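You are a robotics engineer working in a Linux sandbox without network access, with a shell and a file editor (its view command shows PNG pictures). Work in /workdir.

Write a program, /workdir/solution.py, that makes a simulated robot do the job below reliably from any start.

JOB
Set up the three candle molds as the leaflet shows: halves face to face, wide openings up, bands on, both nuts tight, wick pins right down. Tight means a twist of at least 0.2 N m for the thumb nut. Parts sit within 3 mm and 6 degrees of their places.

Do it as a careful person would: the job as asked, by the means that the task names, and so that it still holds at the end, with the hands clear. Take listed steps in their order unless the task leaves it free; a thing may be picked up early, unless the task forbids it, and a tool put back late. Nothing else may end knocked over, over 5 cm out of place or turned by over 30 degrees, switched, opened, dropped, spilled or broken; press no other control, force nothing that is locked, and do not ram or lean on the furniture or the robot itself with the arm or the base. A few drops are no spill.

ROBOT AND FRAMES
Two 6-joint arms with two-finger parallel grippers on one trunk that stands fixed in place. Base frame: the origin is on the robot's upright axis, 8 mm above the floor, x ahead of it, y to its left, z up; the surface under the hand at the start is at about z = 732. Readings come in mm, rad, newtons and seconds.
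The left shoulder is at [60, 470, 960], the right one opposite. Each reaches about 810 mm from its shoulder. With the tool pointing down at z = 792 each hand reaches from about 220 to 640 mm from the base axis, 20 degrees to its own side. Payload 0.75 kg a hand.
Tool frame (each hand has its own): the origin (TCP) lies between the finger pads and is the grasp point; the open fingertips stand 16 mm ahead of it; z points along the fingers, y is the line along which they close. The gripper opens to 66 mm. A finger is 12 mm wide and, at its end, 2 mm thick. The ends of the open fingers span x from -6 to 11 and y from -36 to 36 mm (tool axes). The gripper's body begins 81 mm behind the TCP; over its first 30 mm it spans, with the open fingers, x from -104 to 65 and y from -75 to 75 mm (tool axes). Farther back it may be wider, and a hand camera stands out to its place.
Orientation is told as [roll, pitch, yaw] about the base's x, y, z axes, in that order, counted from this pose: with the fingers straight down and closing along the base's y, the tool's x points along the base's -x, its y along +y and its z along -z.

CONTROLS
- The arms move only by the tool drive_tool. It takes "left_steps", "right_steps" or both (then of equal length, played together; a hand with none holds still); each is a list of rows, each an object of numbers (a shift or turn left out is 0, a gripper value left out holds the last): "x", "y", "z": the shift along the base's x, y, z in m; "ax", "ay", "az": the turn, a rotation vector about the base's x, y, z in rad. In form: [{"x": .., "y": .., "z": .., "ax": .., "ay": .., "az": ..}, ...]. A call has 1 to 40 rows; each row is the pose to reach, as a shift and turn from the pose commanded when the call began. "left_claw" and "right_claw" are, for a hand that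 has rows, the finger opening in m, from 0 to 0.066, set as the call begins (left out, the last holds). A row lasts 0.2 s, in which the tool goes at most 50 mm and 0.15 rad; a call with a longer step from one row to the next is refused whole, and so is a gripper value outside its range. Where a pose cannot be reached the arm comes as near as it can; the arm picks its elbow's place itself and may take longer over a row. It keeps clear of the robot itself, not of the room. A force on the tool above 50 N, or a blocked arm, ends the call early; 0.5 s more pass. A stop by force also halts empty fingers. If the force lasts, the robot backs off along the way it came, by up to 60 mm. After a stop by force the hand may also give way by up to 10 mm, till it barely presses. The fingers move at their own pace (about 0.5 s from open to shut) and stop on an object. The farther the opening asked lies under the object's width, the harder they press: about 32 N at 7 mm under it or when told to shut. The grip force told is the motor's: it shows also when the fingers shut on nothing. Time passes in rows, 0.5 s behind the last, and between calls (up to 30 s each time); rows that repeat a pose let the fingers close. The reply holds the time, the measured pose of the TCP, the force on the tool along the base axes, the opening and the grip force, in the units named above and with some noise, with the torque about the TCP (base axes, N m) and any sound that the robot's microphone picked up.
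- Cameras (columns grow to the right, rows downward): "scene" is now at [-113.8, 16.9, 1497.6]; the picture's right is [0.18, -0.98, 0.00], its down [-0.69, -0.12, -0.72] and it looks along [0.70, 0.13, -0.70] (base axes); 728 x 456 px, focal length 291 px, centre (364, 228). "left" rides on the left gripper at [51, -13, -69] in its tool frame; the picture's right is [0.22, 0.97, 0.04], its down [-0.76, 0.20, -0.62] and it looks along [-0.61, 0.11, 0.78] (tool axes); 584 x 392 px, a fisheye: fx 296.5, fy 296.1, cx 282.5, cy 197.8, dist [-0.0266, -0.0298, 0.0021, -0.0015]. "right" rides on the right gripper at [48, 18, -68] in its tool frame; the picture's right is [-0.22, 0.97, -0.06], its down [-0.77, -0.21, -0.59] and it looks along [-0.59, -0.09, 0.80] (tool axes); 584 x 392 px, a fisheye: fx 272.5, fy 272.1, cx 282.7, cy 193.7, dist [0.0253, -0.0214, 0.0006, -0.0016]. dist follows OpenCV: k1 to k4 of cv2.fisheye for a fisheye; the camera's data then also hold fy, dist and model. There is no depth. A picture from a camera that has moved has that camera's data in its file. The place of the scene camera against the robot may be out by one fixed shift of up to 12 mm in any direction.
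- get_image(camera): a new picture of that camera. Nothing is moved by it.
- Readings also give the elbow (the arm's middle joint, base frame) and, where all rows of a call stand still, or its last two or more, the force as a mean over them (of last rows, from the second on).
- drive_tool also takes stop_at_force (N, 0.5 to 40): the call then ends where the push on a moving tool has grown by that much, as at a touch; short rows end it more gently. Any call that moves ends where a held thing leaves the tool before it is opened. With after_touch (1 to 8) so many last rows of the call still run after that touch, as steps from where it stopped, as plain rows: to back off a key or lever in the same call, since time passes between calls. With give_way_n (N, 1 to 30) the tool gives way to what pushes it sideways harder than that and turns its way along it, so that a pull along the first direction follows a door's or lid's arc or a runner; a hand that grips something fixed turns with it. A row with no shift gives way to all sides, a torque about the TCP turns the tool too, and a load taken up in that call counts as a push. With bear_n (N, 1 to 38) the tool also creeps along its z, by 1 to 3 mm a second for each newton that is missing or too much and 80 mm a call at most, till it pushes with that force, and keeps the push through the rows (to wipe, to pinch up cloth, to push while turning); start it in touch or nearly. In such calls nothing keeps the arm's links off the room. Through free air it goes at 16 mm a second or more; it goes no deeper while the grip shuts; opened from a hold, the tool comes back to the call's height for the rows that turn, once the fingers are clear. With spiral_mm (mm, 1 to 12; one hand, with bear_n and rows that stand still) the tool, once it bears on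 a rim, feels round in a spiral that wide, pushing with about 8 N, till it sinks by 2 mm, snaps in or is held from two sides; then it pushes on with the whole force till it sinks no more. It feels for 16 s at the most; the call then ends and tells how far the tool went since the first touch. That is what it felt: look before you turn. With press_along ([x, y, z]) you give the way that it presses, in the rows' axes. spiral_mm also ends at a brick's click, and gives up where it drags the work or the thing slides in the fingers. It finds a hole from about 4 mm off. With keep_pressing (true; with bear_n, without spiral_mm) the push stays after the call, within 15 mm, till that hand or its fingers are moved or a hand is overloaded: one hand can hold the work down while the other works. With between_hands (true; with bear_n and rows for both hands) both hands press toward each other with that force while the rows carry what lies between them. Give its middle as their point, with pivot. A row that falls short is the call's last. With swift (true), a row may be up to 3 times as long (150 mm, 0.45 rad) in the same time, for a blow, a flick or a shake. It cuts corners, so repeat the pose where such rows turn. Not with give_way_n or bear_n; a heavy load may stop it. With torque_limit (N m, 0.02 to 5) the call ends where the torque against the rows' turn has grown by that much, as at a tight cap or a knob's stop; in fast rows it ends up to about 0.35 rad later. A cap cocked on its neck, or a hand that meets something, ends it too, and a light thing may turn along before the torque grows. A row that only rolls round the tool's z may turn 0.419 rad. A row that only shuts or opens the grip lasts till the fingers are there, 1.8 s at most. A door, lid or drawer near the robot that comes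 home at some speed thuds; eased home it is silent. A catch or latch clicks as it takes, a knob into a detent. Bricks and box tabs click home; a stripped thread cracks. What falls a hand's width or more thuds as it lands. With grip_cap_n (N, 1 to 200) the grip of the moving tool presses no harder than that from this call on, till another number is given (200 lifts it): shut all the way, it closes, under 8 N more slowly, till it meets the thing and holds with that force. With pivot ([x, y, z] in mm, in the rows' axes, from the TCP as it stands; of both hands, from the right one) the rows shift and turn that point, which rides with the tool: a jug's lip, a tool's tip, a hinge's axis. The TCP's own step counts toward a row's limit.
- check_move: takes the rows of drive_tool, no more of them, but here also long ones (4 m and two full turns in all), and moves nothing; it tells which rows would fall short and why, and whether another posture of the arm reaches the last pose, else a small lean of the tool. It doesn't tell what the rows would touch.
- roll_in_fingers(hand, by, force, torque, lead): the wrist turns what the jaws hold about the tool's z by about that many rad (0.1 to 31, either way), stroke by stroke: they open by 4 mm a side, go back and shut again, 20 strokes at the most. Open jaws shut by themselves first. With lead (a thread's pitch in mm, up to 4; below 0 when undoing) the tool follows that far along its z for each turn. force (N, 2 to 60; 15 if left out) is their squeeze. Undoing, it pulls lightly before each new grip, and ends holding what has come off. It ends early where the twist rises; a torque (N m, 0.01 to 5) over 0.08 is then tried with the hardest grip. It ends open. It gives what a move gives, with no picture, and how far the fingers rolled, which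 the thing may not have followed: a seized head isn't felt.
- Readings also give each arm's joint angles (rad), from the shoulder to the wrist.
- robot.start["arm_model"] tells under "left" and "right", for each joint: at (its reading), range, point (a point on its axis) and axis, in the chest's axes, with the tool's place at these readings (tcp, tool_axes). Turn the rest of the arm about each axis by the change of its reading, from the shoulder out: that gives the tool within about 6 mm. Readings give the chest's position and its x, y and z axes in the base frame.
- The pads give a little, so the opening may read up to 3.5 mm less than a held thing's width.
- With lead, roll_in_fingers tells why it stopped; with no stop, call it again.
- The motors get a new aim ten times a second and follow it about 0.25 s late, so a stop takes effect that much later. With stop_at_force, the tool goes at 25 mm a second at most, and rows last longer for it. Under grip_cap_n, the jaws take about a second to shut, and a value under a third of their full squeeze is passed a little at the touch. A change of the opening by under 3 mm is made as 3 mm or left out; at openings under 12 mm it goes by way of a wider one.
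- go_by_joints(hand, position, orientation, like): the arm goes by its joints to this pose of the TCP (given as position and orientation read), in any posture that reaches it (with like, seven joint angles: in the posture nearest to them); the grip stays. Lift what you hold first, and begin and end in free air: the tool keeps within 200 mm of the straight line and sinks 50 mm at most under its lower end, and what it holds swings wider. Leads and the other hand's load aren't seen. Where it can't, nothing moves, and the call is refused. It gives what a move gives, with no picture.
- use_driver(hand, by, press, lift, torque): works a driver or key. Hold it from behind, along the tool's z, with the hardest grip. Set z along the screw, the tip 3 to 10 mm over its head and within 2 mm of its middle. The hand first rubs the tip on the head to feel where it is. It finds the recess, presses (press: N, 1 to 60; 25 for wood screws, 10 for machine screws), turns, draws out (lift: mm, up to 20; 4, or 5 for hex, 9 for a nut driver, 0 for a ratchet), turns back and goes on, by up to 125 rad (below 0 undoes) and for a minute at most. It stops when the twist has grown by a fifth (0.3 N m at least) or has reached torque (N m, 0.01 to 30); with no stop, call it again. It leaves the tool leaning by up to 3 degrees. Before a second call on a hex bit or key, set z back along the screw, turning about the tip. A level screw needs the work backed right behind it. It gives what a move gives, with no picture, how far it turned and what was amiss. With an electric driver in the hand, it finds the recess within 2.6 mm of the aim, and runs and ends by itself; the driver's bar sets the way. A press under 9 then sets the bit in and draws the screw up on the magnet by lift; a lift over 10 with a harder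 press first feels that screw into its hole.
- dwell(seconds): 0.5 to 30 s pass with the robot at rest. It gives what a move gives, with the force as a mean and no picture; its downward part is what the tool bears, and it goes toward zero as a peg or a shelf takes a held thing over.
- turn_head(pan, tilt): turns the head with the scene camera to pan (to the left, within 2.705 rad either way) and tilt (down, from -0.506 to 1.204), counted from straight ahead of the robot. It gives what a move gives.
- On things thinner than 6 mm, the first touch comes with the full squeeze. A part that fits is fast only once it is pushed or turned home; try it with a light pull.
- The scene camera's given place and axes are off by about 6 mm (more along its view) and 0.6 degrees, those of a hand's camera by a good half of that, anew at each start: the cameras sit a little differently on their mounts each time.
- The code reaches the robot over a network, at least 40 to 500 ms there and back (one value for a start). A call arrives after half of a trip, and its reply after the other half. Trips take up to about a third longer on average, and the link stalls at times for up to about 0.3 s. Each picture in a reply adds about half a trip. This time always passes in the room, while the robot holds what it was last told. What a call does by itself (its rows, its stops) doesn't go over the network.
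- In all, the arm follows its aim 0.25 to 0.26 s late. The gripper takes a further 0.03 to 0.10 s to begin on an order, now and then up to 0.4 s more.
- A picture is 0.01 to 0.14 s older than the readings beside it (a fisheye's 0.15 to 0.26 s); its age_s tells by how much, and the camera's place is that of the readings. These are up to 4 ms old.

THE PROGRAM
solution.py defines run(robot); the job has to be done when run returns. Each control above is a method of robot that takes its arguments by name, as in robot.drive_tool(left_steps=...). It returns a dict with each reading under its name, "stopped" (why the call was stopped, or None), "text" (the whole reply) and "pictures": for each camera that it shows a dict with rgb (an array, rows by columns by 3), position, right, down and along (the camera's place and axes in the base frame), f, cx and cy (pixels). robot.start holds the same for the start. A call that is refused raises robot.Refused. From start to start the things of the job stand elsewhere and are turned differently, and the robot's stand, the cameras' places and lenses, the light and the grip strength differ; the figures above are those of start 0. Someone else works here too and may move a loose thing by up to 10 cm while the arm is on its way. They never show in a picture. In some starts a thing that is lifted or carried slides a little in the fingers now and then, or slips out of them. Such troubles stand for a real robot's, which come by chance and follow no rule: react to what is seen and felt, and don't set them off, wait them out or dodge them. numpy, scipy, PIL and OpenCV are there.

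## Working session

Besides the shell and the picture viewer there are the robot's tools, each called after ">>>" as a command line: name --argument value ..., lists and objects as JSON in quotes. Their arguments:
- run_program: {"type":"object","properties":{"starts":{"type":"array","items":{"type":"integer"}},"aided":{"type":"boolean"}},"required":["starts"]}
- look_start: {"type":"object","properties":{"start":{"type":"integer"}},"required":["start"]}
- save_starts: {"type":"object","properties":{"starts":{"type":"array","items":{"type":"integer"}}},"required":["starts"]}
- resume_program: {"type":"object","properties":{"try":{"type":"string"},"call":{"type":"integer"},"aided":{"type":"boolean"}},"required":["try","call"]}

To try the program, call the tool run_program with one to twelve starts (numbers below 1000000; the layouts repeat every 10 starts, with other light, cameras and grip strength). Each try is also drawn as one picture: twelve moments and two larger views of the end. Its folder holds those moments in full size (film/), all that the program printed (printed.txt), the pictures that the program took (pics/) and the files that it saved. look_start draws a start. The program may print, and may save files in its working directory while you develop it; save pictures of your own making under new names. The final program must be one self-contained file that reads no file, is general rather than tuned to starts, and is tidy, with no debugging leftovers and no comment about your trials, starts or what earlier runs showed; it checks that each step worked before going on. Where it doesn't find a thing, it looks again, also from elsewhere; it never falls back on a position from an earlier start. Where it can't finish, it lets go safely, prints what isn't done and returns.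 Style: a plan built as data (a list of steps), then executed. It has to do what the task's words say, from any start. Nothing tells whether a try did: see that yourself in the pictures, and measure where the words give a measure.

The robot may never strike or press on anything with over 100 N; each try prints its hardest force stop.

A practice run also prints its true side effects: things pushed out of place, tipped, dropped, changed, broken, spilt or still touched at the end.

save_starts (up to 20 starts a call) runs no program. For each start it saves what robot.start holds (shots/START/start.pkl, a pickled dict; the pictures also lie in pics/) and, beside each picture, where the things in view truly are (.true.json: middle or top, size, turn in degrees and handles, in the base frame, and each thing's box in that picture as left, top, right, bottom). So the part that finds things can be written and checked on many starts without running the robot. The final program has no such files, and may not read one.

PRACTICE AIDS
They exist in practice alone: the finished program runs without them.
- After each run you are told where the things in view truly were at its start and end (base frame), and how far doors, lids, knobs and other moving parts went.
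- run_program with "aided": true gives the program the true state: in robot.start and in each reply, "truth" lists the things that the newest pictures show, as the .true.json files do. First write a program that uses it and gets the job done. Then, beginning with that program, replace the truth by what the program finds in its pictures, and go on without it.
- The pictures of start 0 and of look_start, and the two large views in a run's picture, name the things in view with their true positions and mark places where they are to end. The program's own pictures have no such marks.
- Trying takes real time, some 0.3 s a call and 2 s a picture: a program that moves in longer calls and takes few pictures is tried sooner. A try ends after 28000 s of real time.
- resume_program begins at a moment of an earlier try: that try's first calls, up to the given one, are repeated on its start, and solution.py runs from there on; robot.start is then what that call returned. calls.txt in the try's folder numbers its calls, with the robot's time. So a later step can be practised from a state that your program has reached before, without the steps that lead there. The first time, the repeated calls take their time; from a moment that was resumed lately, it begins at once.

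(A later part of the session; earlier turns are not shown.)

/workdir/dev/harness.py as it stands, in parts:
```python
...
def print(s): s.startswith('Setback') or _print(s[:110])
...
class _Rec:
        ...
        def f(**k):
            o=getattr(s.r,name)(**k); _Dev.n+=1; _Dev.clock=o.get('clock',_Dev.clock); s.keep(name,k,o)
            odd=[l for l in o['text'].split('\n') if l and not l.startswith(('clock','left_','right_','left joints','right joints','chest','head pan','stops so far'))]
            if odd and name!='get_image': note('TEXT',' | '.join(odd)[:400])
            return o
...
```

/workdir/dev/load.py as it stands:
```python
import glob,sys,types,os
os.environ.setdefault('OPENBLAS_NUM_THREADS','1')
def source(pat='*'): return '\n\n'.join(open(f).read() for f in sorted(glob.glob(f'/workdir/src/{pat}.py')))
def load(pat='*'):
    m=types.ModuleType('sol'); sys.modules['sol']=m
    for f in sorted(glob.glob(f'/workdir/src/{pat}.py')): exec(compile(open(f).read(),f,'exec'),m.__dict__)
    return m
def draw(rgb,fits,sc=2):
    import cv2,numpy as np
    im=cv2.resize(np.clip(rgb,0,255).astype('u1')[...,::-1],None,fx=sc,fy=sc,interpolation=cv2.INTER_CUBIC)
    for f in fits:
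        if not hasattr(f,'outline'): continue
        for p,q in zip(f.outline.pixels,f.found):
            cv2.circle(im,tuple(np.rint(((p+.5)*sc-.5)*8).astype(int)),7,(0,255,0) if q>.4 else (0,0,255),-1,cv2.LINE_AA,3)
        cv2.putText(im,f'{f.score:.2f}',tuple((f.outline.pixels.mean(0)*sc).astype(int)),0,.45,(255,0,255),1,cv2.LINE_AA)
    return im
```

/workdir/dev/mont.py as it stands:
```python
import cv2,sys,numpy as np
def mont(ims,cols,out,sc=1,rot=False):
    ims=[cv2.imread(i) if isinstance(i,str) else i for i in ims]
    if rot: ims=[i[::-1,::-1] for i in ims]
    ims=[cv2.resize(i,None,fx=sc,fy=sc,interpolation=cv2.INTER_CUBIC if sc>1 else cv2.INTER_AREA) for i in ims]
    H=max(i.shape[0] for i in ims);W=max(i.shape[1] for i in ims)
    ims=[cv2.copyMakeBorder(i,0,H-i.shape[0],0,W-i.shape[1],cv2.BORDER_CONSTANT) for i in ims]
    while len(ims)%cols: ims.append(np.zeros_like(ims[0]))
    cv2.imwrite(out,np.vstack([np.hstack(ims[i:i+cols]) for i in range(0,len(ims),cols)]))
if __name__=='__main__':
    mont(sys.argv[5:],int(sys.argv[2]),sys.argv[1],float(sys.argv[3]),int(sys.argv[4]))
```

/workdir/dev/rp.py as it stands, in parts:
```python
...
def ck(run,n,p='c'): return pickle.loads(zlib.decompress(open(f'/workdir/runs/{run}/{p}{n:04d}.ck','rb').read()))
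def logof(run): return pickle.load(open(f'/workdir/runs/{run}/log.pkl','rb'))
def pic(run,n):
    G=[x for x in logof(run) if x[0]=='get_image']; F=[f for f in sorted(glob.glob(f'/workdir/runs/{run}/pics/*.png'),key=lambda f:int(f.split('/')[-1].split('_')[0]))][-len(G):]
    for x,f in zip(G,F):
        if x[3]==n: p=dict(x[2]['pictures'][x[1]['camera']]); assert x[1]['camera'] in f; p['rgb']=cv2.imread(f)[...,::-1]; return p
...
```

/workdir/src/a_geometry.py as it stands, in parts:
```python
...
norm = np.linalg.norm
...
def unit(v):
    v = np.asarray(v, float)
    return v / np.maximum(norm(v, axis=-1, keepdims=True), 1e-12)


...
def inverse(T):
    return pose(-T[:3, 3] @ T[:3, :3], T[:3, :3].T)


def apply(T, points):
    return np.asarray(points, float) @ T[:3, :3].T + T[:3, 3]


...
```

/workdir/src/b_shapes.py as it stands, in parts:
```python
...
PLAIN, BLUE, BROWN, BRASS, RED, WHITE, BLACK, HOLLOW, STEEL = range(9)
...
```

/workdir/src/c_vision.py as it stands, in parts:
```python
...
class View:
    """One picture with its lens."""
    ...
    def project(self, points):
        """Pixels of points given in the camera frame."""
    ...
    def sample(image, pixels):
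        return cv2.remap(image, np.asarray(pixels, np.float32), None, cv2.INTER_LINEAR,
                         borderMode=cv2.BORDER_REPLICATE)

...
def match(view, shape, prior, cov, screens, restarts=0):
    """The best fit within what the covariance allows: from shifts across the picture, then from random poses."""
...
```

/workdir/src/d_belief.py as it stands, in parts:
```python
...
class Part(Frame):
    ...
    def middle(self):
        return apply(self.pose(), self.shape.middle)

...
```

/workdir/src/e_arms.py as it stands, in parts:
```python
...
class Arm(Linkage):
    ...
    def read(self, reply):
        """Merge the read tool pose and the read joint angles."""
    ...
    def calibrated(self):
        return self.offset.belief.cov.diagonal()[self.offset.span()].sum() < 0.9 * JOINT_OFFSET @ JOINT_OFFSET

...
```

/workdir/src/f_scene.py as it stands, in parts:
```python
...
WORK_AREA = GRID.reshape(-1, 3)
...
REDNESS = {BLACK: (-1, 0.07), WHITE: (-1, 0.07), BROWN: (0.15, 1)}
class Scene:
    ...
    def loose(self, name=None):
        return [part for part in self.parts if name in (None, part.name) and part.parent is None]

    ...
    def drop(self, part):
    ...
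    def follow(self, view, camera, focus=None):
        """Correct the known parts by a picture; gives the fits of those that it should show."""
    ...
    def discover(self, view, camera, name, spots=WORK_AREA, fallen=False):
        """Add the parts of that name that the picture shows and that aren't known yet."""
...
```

>>> run_program --starts '[85]' --aided true

```text
start 85: the program ran to its end; ended at 2159 s after 680 calls; force stops 0; side effects: none; picture: runs/040_start85/film.png
truly, at the start (base frame, mm): mold base middle [546.0, 67.0, 805.0], turned -93.0 degrees; mold half middle [325.0, 392.0, 778.0], turned -158.0 degrees; mold half middle [449.0, 591.0, 778.0], turned -2.0 degrees; mold half middle [359.0, 243.0, 778.0], turned -175.0 degrees; mold half middle [566.0, 446.0, 785.0], turned -61.0 degrees; mold half middle [639.0, 79.0, 778.0], turned -146.0 degrees; mold half middle [433.0, 278.0, 778.0], turned 176.0 degrees; mold band middle [538.0, -162.0, 749.0], turned 104.0 degrees; wick pin middle [590.0, -187.0, 807.0], turned -94.0 degrees; mold band middle [534.0, -257.0, 749.0], turned 76.0 degrees; wick pin middle [585.0, -243.0, 807.0], turned -94.0 degrees; mold band middle [577.0, -358.0, 747.0], turned 112.0 degrees; wick pin middle [581.0, -299.0, 807.0], turned -94.0 degrees; pouring plate middle [462.0, 56.0, 761.0], turned -91.0 degrees; pin bridge middle [317.0, 20.0, 748.0], turned -85.0 degrees; thumb nut middle [427.0, -181.0, 742.0], turned -109.0 degrees
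truly, at the end (base frame, mm): mold base middle [271.0, 16.0, 805.0], turned -89.0 degrees; mold half middle [280.0, 96.0, 785.0], turned -89.0 degrees; mold half middle [259.0, 96.0, 785.0], turned 91.0 degrees; mold half middle [260.0, 16.0, 785.0], turned 91.0 degrees; mold half middle [284.0, -64.0, 785.0], turned -89.0 degrees; mold half middle [263.0, -64.0, 785.0], turned 91.0 degrees; mold half middle [282.0, 17.0, 785.0], turned -89.0 degrees; mold band middle [271.0, 16.0, 811.0], turned 92.0 degrees; wick pin middle [590.0, -187.0, 807.0], turned -94.0 degrees; mold band middle [534.0, -257.0, 749.0], turned 76.0 degrees; wick pin middle [585.0, -243.0, 807.0], turned -94.0 degrees; mold band middle [270.0, 97.0, 811.0], turned 91.0 degrees; wick pin middle [581.0, -299.0, 807.0], turned -94.0 degrees; pouring plate middle [462.0, 56.0, 761.0], turned -91.0 degrees; pin bridge middle [569.0, 544.0, 743.0], turned 14.0 degrees; thumb nut middle [427.0, -181.0, 742.0], turned -109.0 degrees
Not done: slide the right band on; lay the pouring plate over the studs; set the pin bridge on the plate; set
```

```bash
cd /workdir && grep -n "found band\|turns band\|lost band\|pick band\|SETBACK\|band on" runs/040_start85/trace.txt | cut -c1-170 | head -70
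```

```text
15:12 42s   found band [532.5 -167.5 746.6] 0.86 up [0.0 -0.0 1.0]
16:12 42s   found band [527.1 -262.2 747.4] 0.83 up [0.0 -0.0 1.0]
17:12 42s   found band [574.2 -369.3 740.8] 0.83 up [0.1 -0.0 1.0]
29:26 75s   found band [603.7 375.2 744.1] 0.77 up [-0.0 0.2 1.0]
30:26 75s   found band [640.1 307.2 744.1] 0.75 up [0.0 0.2 1.0]
42:42 122s SETBACK the bridge has slipped out
204:289 759s ===== 8 slide the left band on cpu 115
206:291 769s   turns band 0.92 by 0 lead 0.19 up 0.98
207:291 769s pick band [567.4 -364.4 746.5] right rating 0.62 lean 22.10 width 42.85 camera above
221:315 822s ===== 9 slide the middle band on cpu 121
223:317 828s   turns band 0.72 by 0 lead 0.16 up 1.00
224:317 828s pick band [530.9 -168.8 749.4] right rating 0.80 lean 24.00 width 46.41 camera above
241:345 896s ===== 10 slide the right band on cpu 129
243:347 903s   turns band 0.52 by 0 lead 0.09 up 1.00
244:347 903s   lost band [637.9 315.8 742.6]
246:350 916s   found band [461.8 374.3 789.6] 0.77 up [-0.9 -0.0 0.4]
247:350 916s   found band [560.4 451.0 745.9] 0.69 up [0.0 0.2 1.0]
249:352 927s   turns band 0.49 by 0 lead 0.01 up 0.97
250:352 927s   lost band [560.4 450.9 745.9]
252:354 932s   turns band 0.72 by 90 lead 0.09 up 0.36
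254:356 937s   turns band 0.54 by 29 lead 0.00 up 0.50
255:356 937s   lost band [453.3 374.1 829.2]
257:358 943s   found band [601.9 399.7 814.5] 0.94 up [-1.0 -0.0 -0.1]
258:358 943s   found band [625.4 343.9 793.5] 0.83 up [-0.9 -0.3 -0.2]
259:358 943s   found band [565.1 440.5 758.8] 0.71 up [-1.0 -0.0 -0.1]
261:360 951s   turns band 0.68 by 90 lead 0.07 up 0.06
262:360 951s   lost band [601.9 399.7 814.5]
264:362 955s   turns band 0.74 by 119 lead 0.17 up 0.28
266:364 960s   turns band 0.55 by 29 lead 0.04 up 0.08
267:364 960s   lost band [619.3 322.9 769.2]
269:367 972s   found band [610.5 376.0 807.4] 0.92 up [-0.0 1.0 -0.1]
270:367 972s   found band [631.0 335.8 804.5] 0.90 up [-1.0 0.0 -0.2]
271:367 972s   found band [533.1 342.1 767.0] 0.85 up [-1.0 0.0 -0.1]
273:369 978s   turns band 0.91 by 90 lead 0.00 up -0.26
275:371 984s   turns band 0.68 by 90 lead 0.05 up -0.16
277:375 1000s pick band [599.9 368.9 760.6] left rating 0.15 lean 10.72 width 46.42 camera below
279:377 1012s SETBACK the band isn't where it was
282:384 1034s ===== 10 slide the right band on cpu 164
284:386 1040s   turns band 0.91 by 0 lead 0.06 up -0.16
286:388 1044s   turns band 0.49 by 0 lead 0.04 up -0.18
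287:388 1044s   lost band [609.9 368.1 780.8]
289:390 1053s   found band [715.1 662.9 753.9] 0.90 up [-0.2 0.0 1.0]
290:390 1053s   found band [751.9 652.5 756.9] 0.89 up [0.0 -0.2 1.0]
291:390 1053s   found band [641.4 324.6 745.8] 0.79 up [0.0 0.1 1.0]
293:392 1061s   turns band 0.49 by 0 lead 0.04 up 0.99
294:392 1061s   lost band [641.4 324.6 745.7]
296:394 1069s   turns band 0.01 by 150 lead 0.00 up 0.98
297:394 1069s   lost band [712.0 658.3 754.3]
299:396 1072s   turns band 0.03 by 29 lead 0.00 up 0.99
300:396 1072s   lost band [742.1 639.5 758.5]
302:398 1077s   found band [631.0 338.8 808.7] 0.94 up [-0.0 1.0 -0.1]
303:398 1077s   found band [576.3 433.5 788.8] 0.91 up [-1.0 0.0 -0.1]
304:398 1077s   found band [605.6 386.2 808.6] 0.91 up [0.0 1.0 -0.1]
306:400 1083s   turns band 0.93 by 90 lead 0.00 up 0.00
307:400 1083s   lost band [630.7 338.6 808.5]
309:402 1088s   turns band 0.69 by 119 lead 0.03 up -0.22
311:404 1094s   turns band 0.55 by 90 lead 0.16 up 0.40
312:404 1094s   lost band [565.3 433.9 765.4]
314:406 1102s   found band [616.0 411.7 823.7] 0.80 up [-1.0 -0.0 -0.0]
315:406 1102s   found band [581.4 319.5 796.6] 0.79 up [-0.2 1.0 -0.2]
316:406 1102s   found band [557.6 376.4 806.7] 0.79 up [-0.0 1.0 -0.2]
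318:408 1110s   turns band 0.37 by 90 lead 0.02 up 0.09
319:408 1110s   lost band [616.0 411.7 823.6]
321:410 1116s   turns band 0.38 by 0 lead 0.00 up -0.11
322:410 1116s   lost band [581.3 319.5 796.6]
324:413 1129s   found band [751.8 669.9 766.4] 0.74 up [-0.1 0.2 1.0]
325:413 1129s   found band [782.0 671.7 767.4] 0.71 up [-0.2 -0.1 1.0]
326:413 1129s   found band [558.2 448.5 749.9] 0.71 up [0.2 0.1 1.0]
328:415 1139s   turns band 0.46 by 150 lead 0.07 up 0.98
329:415 1139s   lost band [558.2 448.4 749.9]
```

```bash
cd /workdir && sed -n '10,45p' runs/040_start85/trace.txt | cut -c1-170; grep -n "band:" runs/040_start85/trace.txt | sed -n '1,45p' | cut -c1-150; cd runs/040_start85; python3 /workdir/dev/mont.py /workdir/v/m.jpg 2 1 0 o0012.jpg o0317.jpg o0347.jpg o0369.jpg
```

```text
9 31s   found half [578.5 461.7 775.0] 0.94 up [-0.0 0.1 1.0]
12 42s   look right base:0.97/0
12 42s   found pin [589.0 -316.9 796.8] 0.88 up [0.0 0.0 1.0]
12 42s   found pin [591.1 -255.4 799.4] 0.85 up [0.0 0.0 1.0]
12 42s   found nut [421.5 -186.7 736.3] 0.96 up [-0.0 0.0 1.0]
12 42s   found band [532.5 -167.5 746.6] 0.86 up [0.0 -0.0 1.0]
12 42s   found band [527.1 -262.2 747.4] 0.83 up [0.0 -0.0 1.0]
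12 42s   found band [574.2 -369.3 740.8] 0.83 up [0.1 -0.0 1.0]
14 48s   look left base:0.99/0
16 53s   look right base:0.89/0 band:0.55/2
16 53s   found pin [586.9 -184.5 798.1] 0.90 up [-0.0 0.0 1.0]
18 58s   look left
18 58s   found half [450.3 587.2 779.4] 0.94 up [0.0 0.0 1.0]
20 62s   look right
20 62s   found nut [288.5 -156.5 743.1] 0.85 up [-0.0 -0.0 1.0]
22 66s   look left
24 71s   look right base:0.92/0
26 75s   look left base:0.93/0
26 75s   found half [354.3 238.2 780.9] 0.95 up [-0.0 0.0 1.0]
26 75s   found band [603.7 375.2 744.1] 0.77 up [-0.0 0.2 1.0]
26 75s   found band [640.1 307.2 744.1] 0.75 up [0.0 0.2 1.0]
26 75s ===== 1 bring the base within reach cpu 33
26 75s scale 93.53 table 736.23 plate3[457  50] bridge3[311  16] base3[542  60] half3[325 388] half3[635  71] half3[432 273] half3[570 440] pin3[ 573 -306] pin3[ 577 -250
29 84s   lifting place 13.90 [0.0 0.0 0.0 0.0 0.0 0.0] []
31 94s   look left *bridge:0.98/1 base:0.98/0
31 94s   turns bridge 0.98 by 0 lead 0.19 up 1.00
33 103s pick bridge [311.6 16.5 748.2] right rating 1.00 lean 0.00 width 14.96 camera above
35 109s   look right *bridge:0.99/5 base:1.00/0
39 116s   width 14.50 of 14.96
41 118s   look right *bridge:0.91/1 base:1.00/1
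41 118s put down bridge [464.0 -440.0 736.9]
42 122s TEXT heard: thud | stopped in row 12 (right hand): the held thing left the tool; the commanded pose is now the measured one
42 122s SETBACK the bridge has slipped out
47 138s   look left *base:0.97/0
50 155s   look right *base:0.95/0
52 158s   look right base:0.98/0
19:16 53s   look right base:0.89/0 band:0.55/2
75:98 296s   look left *base:0.97/0 band:0.62/20
111:159 461s   look left *half:0.93/0 band:0.75/30
123:180 503s   look left *half:0.91/17 band:0.44/6
126:182 511s   look left *half:0.90/14 band:0.39/15
144:207 562s   look left base:0.90/0 half:0.54/2 nut:0.46/0 band:0.65/30 band:0.41/16 *half:1.00/1 nut:0.39/1
147:212 570s   look left band:0.62/33 band:0.47/10 *half:0.98/0 nut:0.35/0
168:240 643s   look right base:0.90/1 *half:0.65/1 band:0.52/2
185:262 700s   look left base:0.81/1 half:0.29/0 *half:0.90/0 half:0.34/0 band:0.59/13
205:291 769s   look right *band:0.92/1
208:294 783s   look right *band:0.91/1
211:301 793s   look right *band:0.87/2
212:304 806s   look right base:0.96/3 *band:0.88/0
219:315 822s   look right base:0.97/1 *band:0.95/1
222:317 828s   look right pin:0.53/1 *band:0.72/2
225:320 844s   look right pin:0.47/0 *band:0.63/2
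228:326 852s   look right pin:0.33/0 *band:0.94/0
229:328 857s   look right base:0.94/2 *band:0.87/0
236:339 872s   look right base:0.98/1 *band:0.48/1
237:342 886s   look left base:0.73/1 half:0.31/0 *band:0.91/0
242:347 903s   look left *band:0.52/15
248:352 927s   look left band:0.01/1 *band:0.44/18
251:354 932s   look left *band:0.60/20
253:356 937s   look left *band:0.21/3
260:360 951s   look left *band:0.38/35 band:0.43/13 band:0.52/5
263:362 955s   look left *band:0.49/34 band:0.43/8
265:364 960s   look left base:0.81/0 half:0.43/1 half:0.40/1 nut:0.33/0 *band:0.48/16
272:369 978s   look left base:0.90/0 *band:0.82/6 band:0.53/1
274:371 984s   look left base:0.82/1 half:0.47/1 nut:0.40/0 *band:0.42/6
278:377 1012s   look left *band:0.32/16
283:386 1040s   look left *band:0.88/51
285:388 1044s   look left base:0.91/0 nut:0.54/0 *band:0.33/3
292:392 1061s   look left *band:0.42/5
295:394 1069s   look left *band:0.09/9 band:0.20/28
298:396 1072s   look left *band:0.11/8
305:400 1083s   look left *band:0.72/40 band:0.83/34
308:402 1088s   look left nut:0.26/0 *band:0.64/32
310:404 1094s   look left nut:0.44/0 *band:0.19/5
317:408 1110s   look left *band:0.02/1 band:0.37/19
320:410 1116s   look left *band:0.25/12 band:0.29/8
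327:415 1139s   look left base:0.76/0 half:0.18/15 half:0.55/0 *band:0.45/26
330:417 1144s   look left *band:0.27/7 band:0.28/14
333:419 1151s   look left *band:0.15/7
339:424 1170s   look left *band:0.71/16 band:0.54/19
341:426 1177s   look left *band:0.45/19
```

View /workdir/v/m.jpg

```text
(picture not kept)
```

```bash
cd /workdir; cat dev/rp.py; cat dev/harness.py | head -90; cat dev/sub.py; ls runs/037_start75 | grep -v "^o0\|^c0"
```

```text
"""helpers: load a checkpoint, pictures of a run by call number"""
import sys,pickle,zlib,glob; sys.path.insert(0,'/workdir/dev')
from load import *; m=load(); from sol import *
from mont import mont
np.set_printoptions(precision=2,suppress=True,linewidth=220,legacy='1.25')
m.note=print; m.snapshot=m.overlay=m.checkpoint=lambda *a:0
def ck(run,n,p='c'): return pickle.loads(zlib.decompress(open(f'/workdir/runs/{run}/{p}{n:04d}.ck','rb').read()))
def logof(run): return pickle.load(open(f'/workdir/runs/{run}/log.pkl','rb'))
def pic(run,n):
    G=[x for x in logof(run) if x[0]=='get_image']; F=[f for f in sorted(glob.glob(f'/workdir/runs/{run}/pics/*.png'),key=lambda f:int(f.split('/')[-1].split('_')[0]))][-len(G):]
    for x,f in zip(G,F):
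        if x[3]==n: p=dict(x[2]['pictures'][x[1]['camera']]); assert x[1]['camera'] in f; p['rgb']=cv2.imread(f)[...,::-1]; return p
def upto(j,run,a,b):
    for name,k,r,n in logof(run):
        if a<n<=b and 'left_position' in r:
            for arm in j.arms: arm.read(r)
def plane(p,T,s,o,u,v,ur,vr,k=8,grid=5,gain=1):
    """rectified picture of plane o+a*u+b*v (nominal mm) of a part at T in the camera frame"""
    view=View(p); a=np.arange(ur[0],ur[1],1/k); b=np.arange(vr[1],vr[0],-1/k)
    P=np.array(o)+a[None,:,None]*np.array(u)+b[:,None,None]*np.array(v)
    im=np.clip(gain*cv2.remap(np.float32(p['rgb']),np.float32(view.project(apply(T,P*s))),None,cv2.INTER_CUBIC),0,255).astype('u1')[...,::-1].copy()
    for x in range(-(-ur[0]//grid)*grid,ur[1],grid):
        for y in range(-(-vr[0]//grid)*grid,vr[1],grid): cv2.circle(im,(int((x-ur[0])*k),int((vr[1]-y)*k)),1,(0,0,255),-1)
        if x%(2*grid)==0: cv2.putText(im,str(x),(int((x-ur[0])*k)-8,12),0,.35,(0,255,255))
    for y in range(-(-vr[0]//grid)*grid,vr[1],grid):
        if y%(2*grid)==0: cv2.putText(im,str(y),(0,int((vr[1]-y)*k)+4),0,.35,(0,255,255))
    return im
# ---- development harness ----
import pickle as _pk, sys as _sys, types as _ty, time as _tm, traceback as _tb, os as _os, base64 as _b64, zlib as _zl
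np.set_printoptions(precision=1, suppress=True, linewidth=250, legacy='1.25')
class _Dev: n=0; clock=0; out=None; log=[]; root='.'; pics=True
_print=print
def print(s): s.startswith('Setback') or _print(s[:110])
def note(*a):
    s=' '.join(f'{x:.2f}' if isinstance(x,(float,np.floating)) else ('['+' '.join(f'{v:.1f}' for v in x.ravel())+']') if isinstance(x,np.ndarray) else str(x) for x in a)
    _print(f'{_Dev.n} {_Dev.clock:.0f}s {s}',file=_Dev.out,flush=True)
def overlay(view,fits,tag,solids=()):
    if not _Dev.pics: return
    sc=2; im=cv2.resize(np.clip(view.rgb,0,255).astype('u1')[...,::-1],None,fx=sc,fy=sc,interpolation=cv2.INTER_CUBIC)
    for s in solids:
        if s.centre[2]>20: cv2.polylines(im,[cv2.convexHull(((view.project(s.corners)+.5)*sc).astype(np.int32))],True,(0,255,255),1)
    for f in fits:
        if not hasattr(f,'outline'): continue
        for p,q in zip(f.outline.pixels,f.found):
            cv2.circle(im,tuple(np.rint(((p+.5)*sc-.5)*8).astype(int).tolist()),7,(0,255,0) if q>.4 else (0,0,255),-1,cv2.LINE_AA,3)
        cv2.putText(im,f'{f.score:.2f}',tuple((f.outline.pixels.max(0)*sc).astype(int).tolist()),0,.5,(255,0,255),1,cv2.LINE_AA)
    cv2.putText(im,f'{_Dev.n} {tag}',(5,20),0,.7,(255,255,255),2)
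    cv2.imwrite(f'{_Dev.root}/o{_Dev.n:04d}.jpg',im,[cv2.IMWRITE_JPEG_QUALITY,85])
class _Rec:
    def __init__(s,r): s.r=r; s.start=r.start; s.Refused=r.Refused; s.keep('start',{},r.start)
    def keep(s,name,k,o):
        _Dev.log.append((name,k,{**o,'pictures':{c:{a:b for a,b in p.items() if a!='rgb'} for c,p in o['pictures'].items()}},_Dev.n))
    def __getattr__(s,name):
        def f(**k):
            o=getattr(s.r,name)(**k); _Dev.n+=1; _Dev.clock=o.get('clock',_Dev.clock); s.keep(name,k,o)
            odd=[l for l in o['text'].split('\n') if l and not l.startswith(('clock','left_','right_','left joints','right joints','chest','head pan','stops so far'))]
            if odd and name!='get_image': note('TEXT',' | '.join(odd)[:400])
            return o
        return f
def _register():
    m=_ty.ModuleType('sol'); m.__dict__.update({k:v for k,v in globals().items() if k!='__name__'})
    for v in list(globals().values()):
        if isinstance(v,type) and v.__module__==Scene.__module__ and v is not Scene: v.__module__='sol'
    Scene.__module__='sol'; _sys.modules['sol']=m
def snapshot(job,focus):
    job.focus=focus; checkpoint(job,None,'l')
def checkpoint(job,tag,p='c'):
    r=job.robot; job.robot=None; sh=job.kit.shapes; job.kit.shapes={}
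    try: open(f'{_Dev.root}/{p}{_Dev.n:04d}.ck','wb').write(_zl.compress(_pk.dumps(job)))
    finally: job.robot=r; job.kit.shapes=sh
    if tag: note('=====',tag,'cpu',round(_tm.process_time()))
class _Stop(BaseException): pass
def begin(job,step,done):
    job.at=PLAN.index(step); checkpoint(job,f'{job.at} {step.title}')
    if job.at==1: note('scale',job.kit.scale*100,'table',job.kit.table,*[f'{p.name}{p.trust}{p.middle()[:2].round().astype(int)}' for p in job.parts])
    if job.at>=_UNTIL: _main(job.robot,job); raise _Stop
def restore(job,done):
    if _STATE:
        r=job.robot; _,_Dev.n,st=min(_STATE,key=lambda s:abs(s[0]-r.start['clock'])); job=_pk.loads(_zl.decompress(_b64.b64decode(st))); job.robot=r; done=set(PLAN[:job.at]); job.__dict__.setdefault('last_seen',{}); job.__dict__.setdefault('poor_views',[])
    return job,(set(PLAN)-{PLAN[i] for i in _STEPS} if _STEPS else done)
_run=run
def run(robot):
    _register(); _Dev.out=open('trace.txt','w')
    if _STATE: Job.__init__=lambda s,r: setattr(s,'robot',r)
    try: _run(_Rec(robot)); note('===== returned cpu',round(_tm.process_time()))
    except _Stop: pass
    except Exception: note(_tb.format_exc(limit=-4)); print('CRASH')
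    finally: _pk.dump(_Dev.log,open('log.pkl','wb'))
import os; os.chdir('/workdir')
def sub(f,a,b,n=1):
    import glob
    f=glob.glob(f'src/{f}_*.py')[0] if len(f)==1 else f
    s=open(f).read(); assert a in s,(f,a); open(f,'w').write(s.replace(a,b,n))
def between(f,a,b,new):
    import glob
    f=glob.glob(f'src/{f}_*.py')[0] if len(f)==1 else f
    s=open(f).read(); i=s.index(a); j=s.index(b,i+1) if b else len(s); open(f,'w').write(s[:i]+new+s[j:])
c1024.ck
c1074.ck
c1129.ck
c1144.ck
c1155.ck
c1167.ck
c1178.ck
c1215.ck
c1227.ck
c1238.ck
c1266.ck
c1277.ck
c1289.ck
c1299.ck
calls.txt
film
film.png
l0009.ck
l0012.ck
l0014.ck
l0016.ck
l0018.ck
l0020.ck
l0022.ck
l0024.ck
l0026.ck
l0031.ck
l0035.ck
l0040.ck
l0042.ck
l0050.ck
l0054.ck
l0061.ck
l0063.ck
l0072.ck
l0073.ck
l0092.ck
l0096.ck
l0098.ck
l0100.ck
l0105.ck
l0109.ck
l0111.ck
l0123.ck
l0125.ck
l0127.ck
l0132.ck
l0134.ck
l0145.ck
l0147.ck
l0149.ck
l0154.ck
l0156.ck
l0159.ck
l0173.ck
l0175.ck
l0177.ck
l0182.ck
l0184.ck
l0186.ck
l0197.ck
l0199.ck
l0201.ck
l0206.ck
l0208.ck
l0210.ck
l0220.ck
l0222.ck
l0226.ck
l0233.ck
l0235.ck
l0241.ck
l0243.ck
l0248.ck
l0250.ck
l0252.ck
l0264.ck
l0273.ck
l0275.ck
l0278.ck
l0281.ck
l0287.ck
l0290.ck
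l0302.ck
l0304.ck
l0307.ck
l0309.ck
l0315.ck
l0317.ck
l0326.ck
l0328.ck
l0332.ck
l0338.ck
l0340.ck
l0347.ck
l0349.ck
l0351.ck
l0356.ck
l0358.ck
l0369.ck
l0371.ck
l0374.ck
l0376.ck
l0381.ck
l0383.ck
l0385.ck
l0388.ck
l0402.ck
l0404.ck
l0406.ck
l0411.ck
l0414.ck
l0415.ck
l0417.ck
l0420.ck
l0430.ck
l0431.ck
l0433.ck
l0436.ck
l0449.ck
l0450.ck
l0452.ck
l0455.ck
l0467.ck
l0468.ck
l0470.ck
l0473.ck
l0489.ck
l0490.ck
l0492.ck
l0495.ck
l0512.ck
l0513.ck
l0515.ck
l0518.ck
l0537.ck
l0538.ck
l0541.ck
l0542.ck
l0543.ck
l0547.ck
l0549.ck
l0552.ck
l0562.ck
l0564.ck
l0567.ck
l0579.ck
l0581.ck
l0584.ck
l0592.ck
l0594.ck
l0597.ck
l0610.ck
l0612.ck
l0615.ck
l0625.ck
l0627.ck
l0630.ck
l0644.ck
l0646.ck
l0650.ck
l0656.ck
l0658.ck
l0665.ck
l0668.ck
l0670.ck
l0677.ck
l0679.ck
l0682.ck
l0691.ck
l0693.ck
l0706.ck
l0719.ck
l0732.ck
l0745.ck
l0766.ck
l0794.ck
l0797.ck
l0799.ck
l0805.ck
l0808.ck
l0810.ck
l0813.ck
l0825.ck
l0827.ck
l0835.ck
l0837.ck
l0848.ck
l0856.ck
l0868.ck
l0879.ck
l0881.ck
l0882.ck
l0885.ck
l0887.ck
l0891.ck
l0901.ck
l0903.ck
l0906.ck
l0916.ck
l0919.ck
l0932.ck
l0945.ck
l0959.ck
l0973.ck
l0994.ck
l1023.ck
l1027.ck
l1055.ck
l1073.ck
l1077.ck
l1106.ck
l1128.ck
l1132.ck
l1143.ck
l1147.ck
l1154.ck
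l1157.ck
l1160.ck
l1164.ck
l1167.ck
l1169.ck
l1172.ck
l1179.ck
l1181.ck
l1184.ck
l1188.ck
l1215.ck
l1217.ck
l1220.ck
l1224.ck
l1227.ck
l1229.ck
l1232.ck
l1239.ck
l1241.ck
l1243.ck
l1246.ck
l1266.ck
l1268.ck
l1270.ck
l1274.ck
l1277.ck
l1279.ck
l1282.ck
l1286.ck
l1289.ck
l1291.ck
l1293.ck
l1300.ck
l1302.ck
l1304.ck
l1307.ck
l1326.ck
l1328.ck
log.pkl
o1023.jpg
o1027.jpg
o1055.jpg
o1073.jpg
o1077.jpg
o1106.jpg
o1128.jpg
o1132.jpg
o1143.jpg
o1147.jpg
o1154.jpg
o1157.jpg
o1160.jpg
o1164.jpg
o1167.jpg
o1169.jpg
o1172.jpg
o1179.jpg
o1181.jpg
o1184.jpg
o1188.jpg
o1215.jpg
o1217.jpg
o1220.jpg
o1224.jpg
o1227.jpg
o1229.jpg
o1232.jpg
o1239.jpg
o1241.jpg
o1243.jpg
o1246.jpg
o1266.jpg
o1268.jpg
o1270.jpg
o1274.jpg
o1277.jpg
o1279.jpg
o1282.jpg
o1286.jpg
o1289.jpg
o1291.jpg
o1293.jpg
o1300.jpg
o1302.jpg
o1304.jpg
o1307.jpg
o1326.jpg
o1328.jpg
pics
printed.txt
solution.py
trace.txt
```

```bash
cd /workdir && cat > dev/t_bandcol.py <<'E'
from rp import *
import os,re
from multiprocessing import Pool
m.note=lambda *a:0
m.REDNESS.pop(BROWN)
def one(run):
    out=[]
    try:
        truth=[t for t in logof(run)[0][2].get('truth',[]) if 'band' in str(t.get('name'))]
    except Exception: return out
    real=np.array([t['middle'] for t in truth]) if truth else None
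    if real is None or len(real)<3: return out
    ls=sorted(int(f[1:5]) for f in os.listdir(f'/workdir/runs/{run}') if re.match(r'l\d+\.ck',f))[:9]
    for n in ls:
        j=ck(run,n,'l'); j.__dict__.setdefault('last_seen',{})
        x=[x for x in logof(run) if x[3]==n][0]; arm=j.arms[x[1]['camera']=='right']
        for p in j.loose('band'): j.drop(p)
        view=View(pic(run,n)); j.follow(view,arm.camera)
        if not arm.calibrated(): continue
        for p,fit in j.discover(view,arm.camera,'band',WORK_AREA,arm.side=='left').items():
            shape=p.shape
            inside = apply(fit.T, np.hstack([np.linspace(solid.centre, solid.corners, 6)[:-1] for solid in shape.solids]))
            t=np.median(view.sample(view.tones, view.project(inside)).reshape(-1,3),0); med=np.median(view.tones.reshape(-1,3),0)
            d=norm((real-p.middle())[:,:2],axis=1).min()
            out.append((run,n,arm.side,d,fit.score,fit.extent,*p.middle(),*t,*med))
    return out
if __name__=='__main__':
    runs=[r for r in sorted(os.listdir('/workdir/runs')) if r[:3] in('034','037','040')]
    with Pool(2) as P: R=sum(P.map(one,runs,1),[])
    pickle.dump(R,open('/tmp/bandcol.pkl','wb')); print(len(R))
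E
cd dev && python3 - <<'E'
from rp import *
print(logof('040_start85')[0][2]['truth'][7])
E
time OMP_NUM_THREADS=1 python3 t_bandcol.py
```

```text
{'name': 'mold band', 'centre': [538.0, -162.0, 749.0], 'size': [46.0, 43.0, 13.0], 'yaw': 104.0, 'tilt': 0, 'foot_top_z': [743.0, 756.0]}multiprocessing.pool.RemoteTraceback: 
"""
Traceback (most recent call last):
  File "/workdir/dev/t_bandcol.py", line 11, in one
    real=np.array([t['middle'] for t in truth]) if truth else None
                   ~^^^^^^^^^^
KeyError: 'middle'
"""

The above exception was the direct cause of the following exception:

Traceback (most recent call last):
  File "/workdir/dev/t_bandcol.py", line 29, in <module>
    with Pool(2) as P: R=sum(P.map(one,runs,1),[])
                             ~~~~~^^^^^^^^^^^^
KeyError: 'middle'

real	0m1.041s
user	0m1.217s
sys	0m0.174s
```

```bash
cd /workdir/dev && sed -i "s/t\['middle'\]/t['centre']/" t_bandcol.py && time OMP_NUM_THREADS=1 timeout 570 python3 t_bandcol.py 2>&1 | tail -3; python3 - <<'E'
import pickle,numpy as np
R=pickle.load(open('/tmp/bandcol.pkl','rb'))
for run in sorted({r[0] for r in R}):
    a=np.array([r[3:] for r in R if r[0]==run]); s=run
    for nm,k in (('real',a[:,0]<40),('false',a[:,0]>150)):
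        b=a[k]
        if len(b):
            red=b[:,6]-b[:,9]; yel=b[:,7]-b[:,10]; q=red/yel
            s+=f' | {nm} {len(b):2d} red {red.min():.2f}-{red.max():.2f} r/y {q.min():.2f}-{q.max():.2f}'
    print(s)
E
```

```text
493
034_start60 | real  8 red 0.19-0.31 r/y 0.80-1.12 | false 11 red 0.02-0.16 r/y 0.32-1.73
034_start61 | real  6 red 0.24-0.34 r/y 0.57-0.74 | false 13 red 0.13-0.16 r/y 0.39-0.75
034_start62 | real 12 red 0.23-0.38 r/y 0.91-1.34 | false  7 red 0.12-0.26 r/y 0.42-3.68
034_start63 | real 12 red 0.22-0.37 r/y 1.01-1.48 | false 12 red 0.11-0.17 r/y 0.65-14.71
034_start64 | real 10 red 0.15-0.27 r/y 0.72-1.17 | false 13 red 0.02-0.15 r/y 0.55-6.26
034_start65 | real 10 red 0.23-0.35 r/y 0.76-1.19 | false 13 red 0.09-0.13 r/y 0.42-0.46
034_start66 | real 15 red 0.16-0.31 r/y 0.50-0.82 | false  4 red 0.15-0.20 r/y 0.67-3.02
034_start67 | real 17 red 0.18-0.31 r/y 0.55-1.03 | false  7 red 0.11-0.15 r/y 0.59-2.79
034_start68 | real 14 red 0.21-0.31 r/y 0.61-0.83 | false  8 red 0.04-0.15 r/y -13.79-2.81
034_start69 | real 10 red 0.21-0.32 r/y 0.86-1.23 | false 14 red 0.09-0.16 r/y 0.42-4.44
037_start70 | real 14 red 0.16-0.31 r/y 0.68-1.56 | false  4 red 0.04-0.14 r/y 0.55-0.85
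037_start71 | real  5 red 0.23-0.31 r/y 0.82-1.01 | false 17 red 0.10-0.19 r/y 0.45-0.85
037_start72 | real 11 red 0.18-0.26 r/y 0.57-0.66 | false  5 red 0.14-0.24 r/y 0.51-2.17
037_start73 | real 13 red 0.18-0.26 r/y 0.74-1.01 | false 12 red 0.05-0.16 r/y 0.52-0.82
037_start74 | real 13 red 0.11-0.42 r/y 0.54-2.34 | false  9 red 0.10-0.18 r/y 0.28-4.44
037_start75 | real 14 red 0.21-0.33 r/y 0.70-1.32 | false 10 red 0.12-0.15 r/y 0.42-0.46
037_start76 | real 13 red 0.18-0.31 r/y 0.59-0.95 | false  5 red 0.06-0.18 r/y 0.78-4.27
037_start77 | real 15 red 0.23-0.38 r/y 0.84-1.77 | false  8 red 0.14-0.19 r/y 0.76-1.04
037_start78 | real  9 red 0.23-0.32 r/y 0.77-0.91 | false  4 red 0.09-0.14 r/y 0.78-1.03
037_start79 | real  8 red 0.21-0.31 r/y 0.57-0.86 | false 13 red 0.10-0.14 r/y 0.41-0.96
037_start80 | real 12 red 0.13-0.27 r/y 0.70-1.35 | false 13 red -0.01-0.23 r/y -0.55-1.62
037_start81 | real 11 red 0.18-0.31 r/y 0.65-1.19 | false 12 red 0.01-0.15 r/y 0.19-0.99
040_start85 | real  9 red 0.17-0.26 r/y 0.80-1.12 | false 15 red 0.06-0.18 r/y 0.62-16.28
real	4m7.416s
user	7m51.558s
sys	0m0.945s
```

```bash
cd /workdir/dev && python3 - <<'E'
import pickle,numpy as np
R=pickle.load(open('/tmp/bandcol.pkl','rb'))
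np.set_printoptions(precision=2,suppress=True,linewidth=200)
for r in R:
    if r[0]=='040_start85' or (r[3]<40 and r[9]-r[12]<0.18) or (r[3]>150 and r[9]-r[12]>0.19): print(r[0][4:],r[1],r[2][0],int(r[3]),f'{r[4]:.2f}',int(r[5]),np.array(r[6:9]).astype(int),np.array(r[9:12]),np.array(r[12:15]))
E
```

```text
start62 18 l 893 0.84 179 [643 612 802] [ 0.29  0.11 -0.78] [ 0.03 -0.04 -0.21]
start62 18 l 900 0.85 188 [690 612 816] [ 0.27  0.09 -0.73] [ 0.03 -0.04 -0.21]
start64 16 r 4 0.86 356 [ 610 -279  744] [ 0.19  0.14 -0.47] [ 0.03 -0.01  0.  ]
start64 20 r 4 0.85 292 [ 610 -280  743] [ 0.18  0.12 -0.39] [ 0.03 -0.01  0.1 ]
start66 18 l 336 0.82 123 [771 759 774] [ 0.2   0.04 -0.38] [-0.   -0.03 -0.1 ]
start66 20 r 10 0.92 257 [ 511 -385  757] [ 0.15  0.21 -0.69] [-0.01  0.02 -0.12]
start66 22 l 270 0.87 110 [665 745 775] [ 0.19  0.04 -0.23] [-0.   -0.03  0.01]
start67 16 r 2 0.92 338 [ 524 -321  763] [ 0.17  0.15 -0.48] [-0.   -0.05  0.02]
start70 16 r 8 0.84 364 [ 494 -398  733] [ 0.14  0.08 -0.5 ] [-0.02 -0.02  0.14]
start70 20 r 7 0.86 336 [ 494 -397  740] [ 0.16  0.1  -0.49] [-0.01 -0.01  0.17]
start71 24 r 898 0.89 74 [754 721 740] [ 0.21  0.39 -0.4 ] [ 0.02 -0.04 -0.36]
start71 24 r 907 0.80 63 [786 720 741] [ 0.21  0.39 -0.38] [ 0.02 -0.04 -0.36]
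start72 16 r 3 0.78 404 [ 496 -443  758] [ 0.18  0.28 -0.61] [ 0.01  0.01 -0.28]
start72 16 r 4 0.80 314 [ 526 -354  758] [ 0.19  0.28 -0.66] [ 0.01  0.01 -0.28]
start72 22 l 900 0.75 114 [524 627 774] [ 0.21  0.17 -0.89] [-0.04 -0.01 -0.18]
start73 16 r 6 0.75 276 [ 521 -308  735] [ 0.16  0.18 -0.96] [-0.02 -0.01 -0.15]
start73 20 r 3 0.73 219 [ 518 -229  748] [ 0.16  0.21 -0.38] [-0.02 -0.    0.13]
start74 14 l 32 0.71 98 [579 -40 780] [ 0.11  0.17 -0.37] [ 0.   -0.03 -0.21]
start80 16 r 6 0.76 350 [ 524 -139  743] [ 0.14  0.23 -0.58] [-0.03  0.   -0.02]
start80 16 r 8 0.76 311 [ 493 -396  738] [ 0.1   0.1  -0.53] [-0.03  0.   -0.02]
start80 16 r 7 0.74 281 [ 525 -231  736] [ 0.14  0.24 -0.61] [-0.03  0.   -0.02]
start80 18 l 869 0.79 142 [727 711 756] [ 0.25  0.39 -1.27] [ 0.03 -0.01 -0.77]
start80 20 r 5 0.71 335 [ 496 -396  731] [ 0.1   0.1  -0.43] [-0.04 -0.    0.18]
start80 24 r 1 0.87 160 [ 529 -226  742] [ 0.14  0.24 -0.38] [-0.04 -0.01  0.02]
start80 24 r 8 0.83 253 [ 493 -396  742] [ 0.11  0.13 -0.62] [-0.04 -0.01  0.02]
start85 9 l 534 0.79 262 [475 369 804] [ 0.16  0.24 -0.62] [-0.02 -0.03 -0.38]
start85 9 l 481 0.79 268 [501 317 808] [ 0.15  0.23 -0.55] [-0.02 -0.03 -0.38]
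start85 9 l 317 0.76 216 [409 128 781] [ 0.12  0.11 -0.53] [-0.02 -0.03 -0.38]
start85 12 r 7 0.86 307 [ 532 -167  746] [ 0.27  0.3  -0.88] [ 0.01 -0.01 -0.26]
start85 12 r 8 0.82 288 [ 527 -261  747] [ 0.26  0.31 -0.9 ] [ 0.01 -0.01 -0.26]
start85 12 r 10 0.83 213 [ 574 -368  741] [ 0.17  0.14 -0.85] [ 0.01 -0.01 -0.26]
start85 14 l 441 0.94 189 [555 278 806] [ 0.16  0.23 -1.06] [-0.01 -0.03 -0.45]
start85 14 l 484 0.92 188 [531 322 810] [ 0.15  0.22 -0.91] [-0.01 -0.03 -0.45]
start85 14 l 537 0.83 140 [505 374 800] [ 0.17  0.26 -1.18] [-0.01 -0.03 -0.45]
start85 16 r 8 0.87 237 [ 530 -166  747] [ 0.23  0.25 -0.81] [ 0.01 -0.01 -0.05]
start85 16 r 8 0.82 340 [ 569 -361  741] [ 0.19  0.15 -0.58] [ 0.01 -0.01 -0.05]
start85 18 l 582 1.00 96 [495 419 815] [ 0.08  0.07 -0.66] [-0.01 -0.02 -0.1 ]
start85 18 l 556 0.93 178 [577 393 809] [ 0.15  0.22 -0.7 ] [-0.01 -0.02 -0.1 ]
start85 18 l 537 0.91 197 [518 374 811] [ 0.14  0.21 -0.56] [-0.01 -0.02 -0.1 ]
start85 20 r 11 0.90 237 [ 529 -169  750] [ 0.26  0.29 -0.59] [ 0.02 -0.    0.18]
start85 20 r 10 0.88 280 [ 567 -363  747] [ 0.19  0.15 -0.51] [ 0.02 -0.    0.18]
start85 20 r 11 0.86 299 [ 524 -262  749] [ 0.26  0.29 -0.49] [ 0.02 -0.    0.18]
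start85 22 l 896 0.92 139 [336 711 780] [ 0.09 -0.   -1.06] [-0.   -0.02 -0.31]
start85 22 l 904 0.79 84 [762 714 762] [ 0.06 -0.01 -0.71] [-0.   -0.02 -0.31]
start85 22 l 573 0.80 261 [446 403 801] [ 0.15  0.23 -0.48] [-0.   -0.02 -0.31]
start85 24 r 13 0.87 207 [ 527 -170  751] [ 0.23  0.23 -0.52] [ 0.01 -0.02 -0.08]
start85 26 l 554 0.91 152 [462 387 764] [ 0.15  0.22 -0.33] [-0.01 -0.03 -0.22]
start85 26 l 539 0.78 147 [599 374 747] [ 0.16  0.24 -0.32] [-0.01 -0.03 -0.22]
start85 26 l 478 0.75 139 [634 306 747] [ 0.15  0.22 -0.22] [-0.01 -0.03 -0.22]
```

```bash
cd /workdir/dev && python3 - <<'E'
s=open('t_bandcol.py').read()
s=s.replace("*t,*med))","*t,*med,*np.percentile(view.sample(view.tones, view.project(inside))[...,0],(70,80,90)),*np.percentile(view.tones[...,0],(20,30)),abs(unit(inverse(fit.T)[:3,3]-shape.middle)[2])))")
s=s.replace("('034','037','040')","('033','034','037','040')")
open('t_bandcol.py','w').write(s)
E
time OMP_NUM_THREADS=1 timeout 570 python3 t_bandcol.py 2>&1 | tail -3; cat > /tmp/bc.py <<'E'
import pickle,numpy as np
R=pickle.load(open('/tmp/bandcol.pkl','rb'))
np.set_printoptions(precision=3,suppress=True,linewidth=200)
a=np.array([r[3:] for r in R]); real=a[:,0]<25; false=a[:,0]>150; rack=false&(a[:,3]<680)&(a[:,4]<560)&(a[:,4]>200)
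print(real.sum(),false.sum(),rack.sum())
for nm,c in (('50',6),('70',12),('80',13),('90',14)):
  for ref,k in (('med',9),):
    v=a[:,c]-a[:,k]
    print(nm,ref,'real',np.percentile(v[real],(0,1,3,10,50)),'rack',np.percentile(v[rack],(50,90,97,100)),'other',np.percentile(v[false&~rack],(50,90,97,100)))
print('edge-on real',np.percentile(a[real,17],(0,3,10,50)),'false',np.percentile(a[false,17],(10,30,50,70,90)))
E
python3 /tmp/bc.py
```

```text
695
359 322 188
50 med real [0.075 0.154 0.171 0.186 0.249] rack [0.135 0.159 0.181 0.187] other [0.114 0.174 0.2   0.261]
70 med real [0.156 0.172 0.191 0.218 0.289] rack [0.144 0.167 0.186 0.203] other [0.137 0.193 0.234 0.275]
80 med real [0.163 0.184 0.2   0.232 0.301] rack [0.146 0.173 0.191 0.209] other [0.148 0.199 0.256 0.306]
90 med real [0.167 0.193 0.214 0.249 0.325] rack [0.151 0.18  0.195 0.217] other [0.159 0.244 0.313 0.393]
edge-on real [0.01  0.344 0.497 0.781] false [0.01  0.023 0.032 0.051 0.431]
real	5m32.967s
user	10m43.634s
sys	0m1.058s
```

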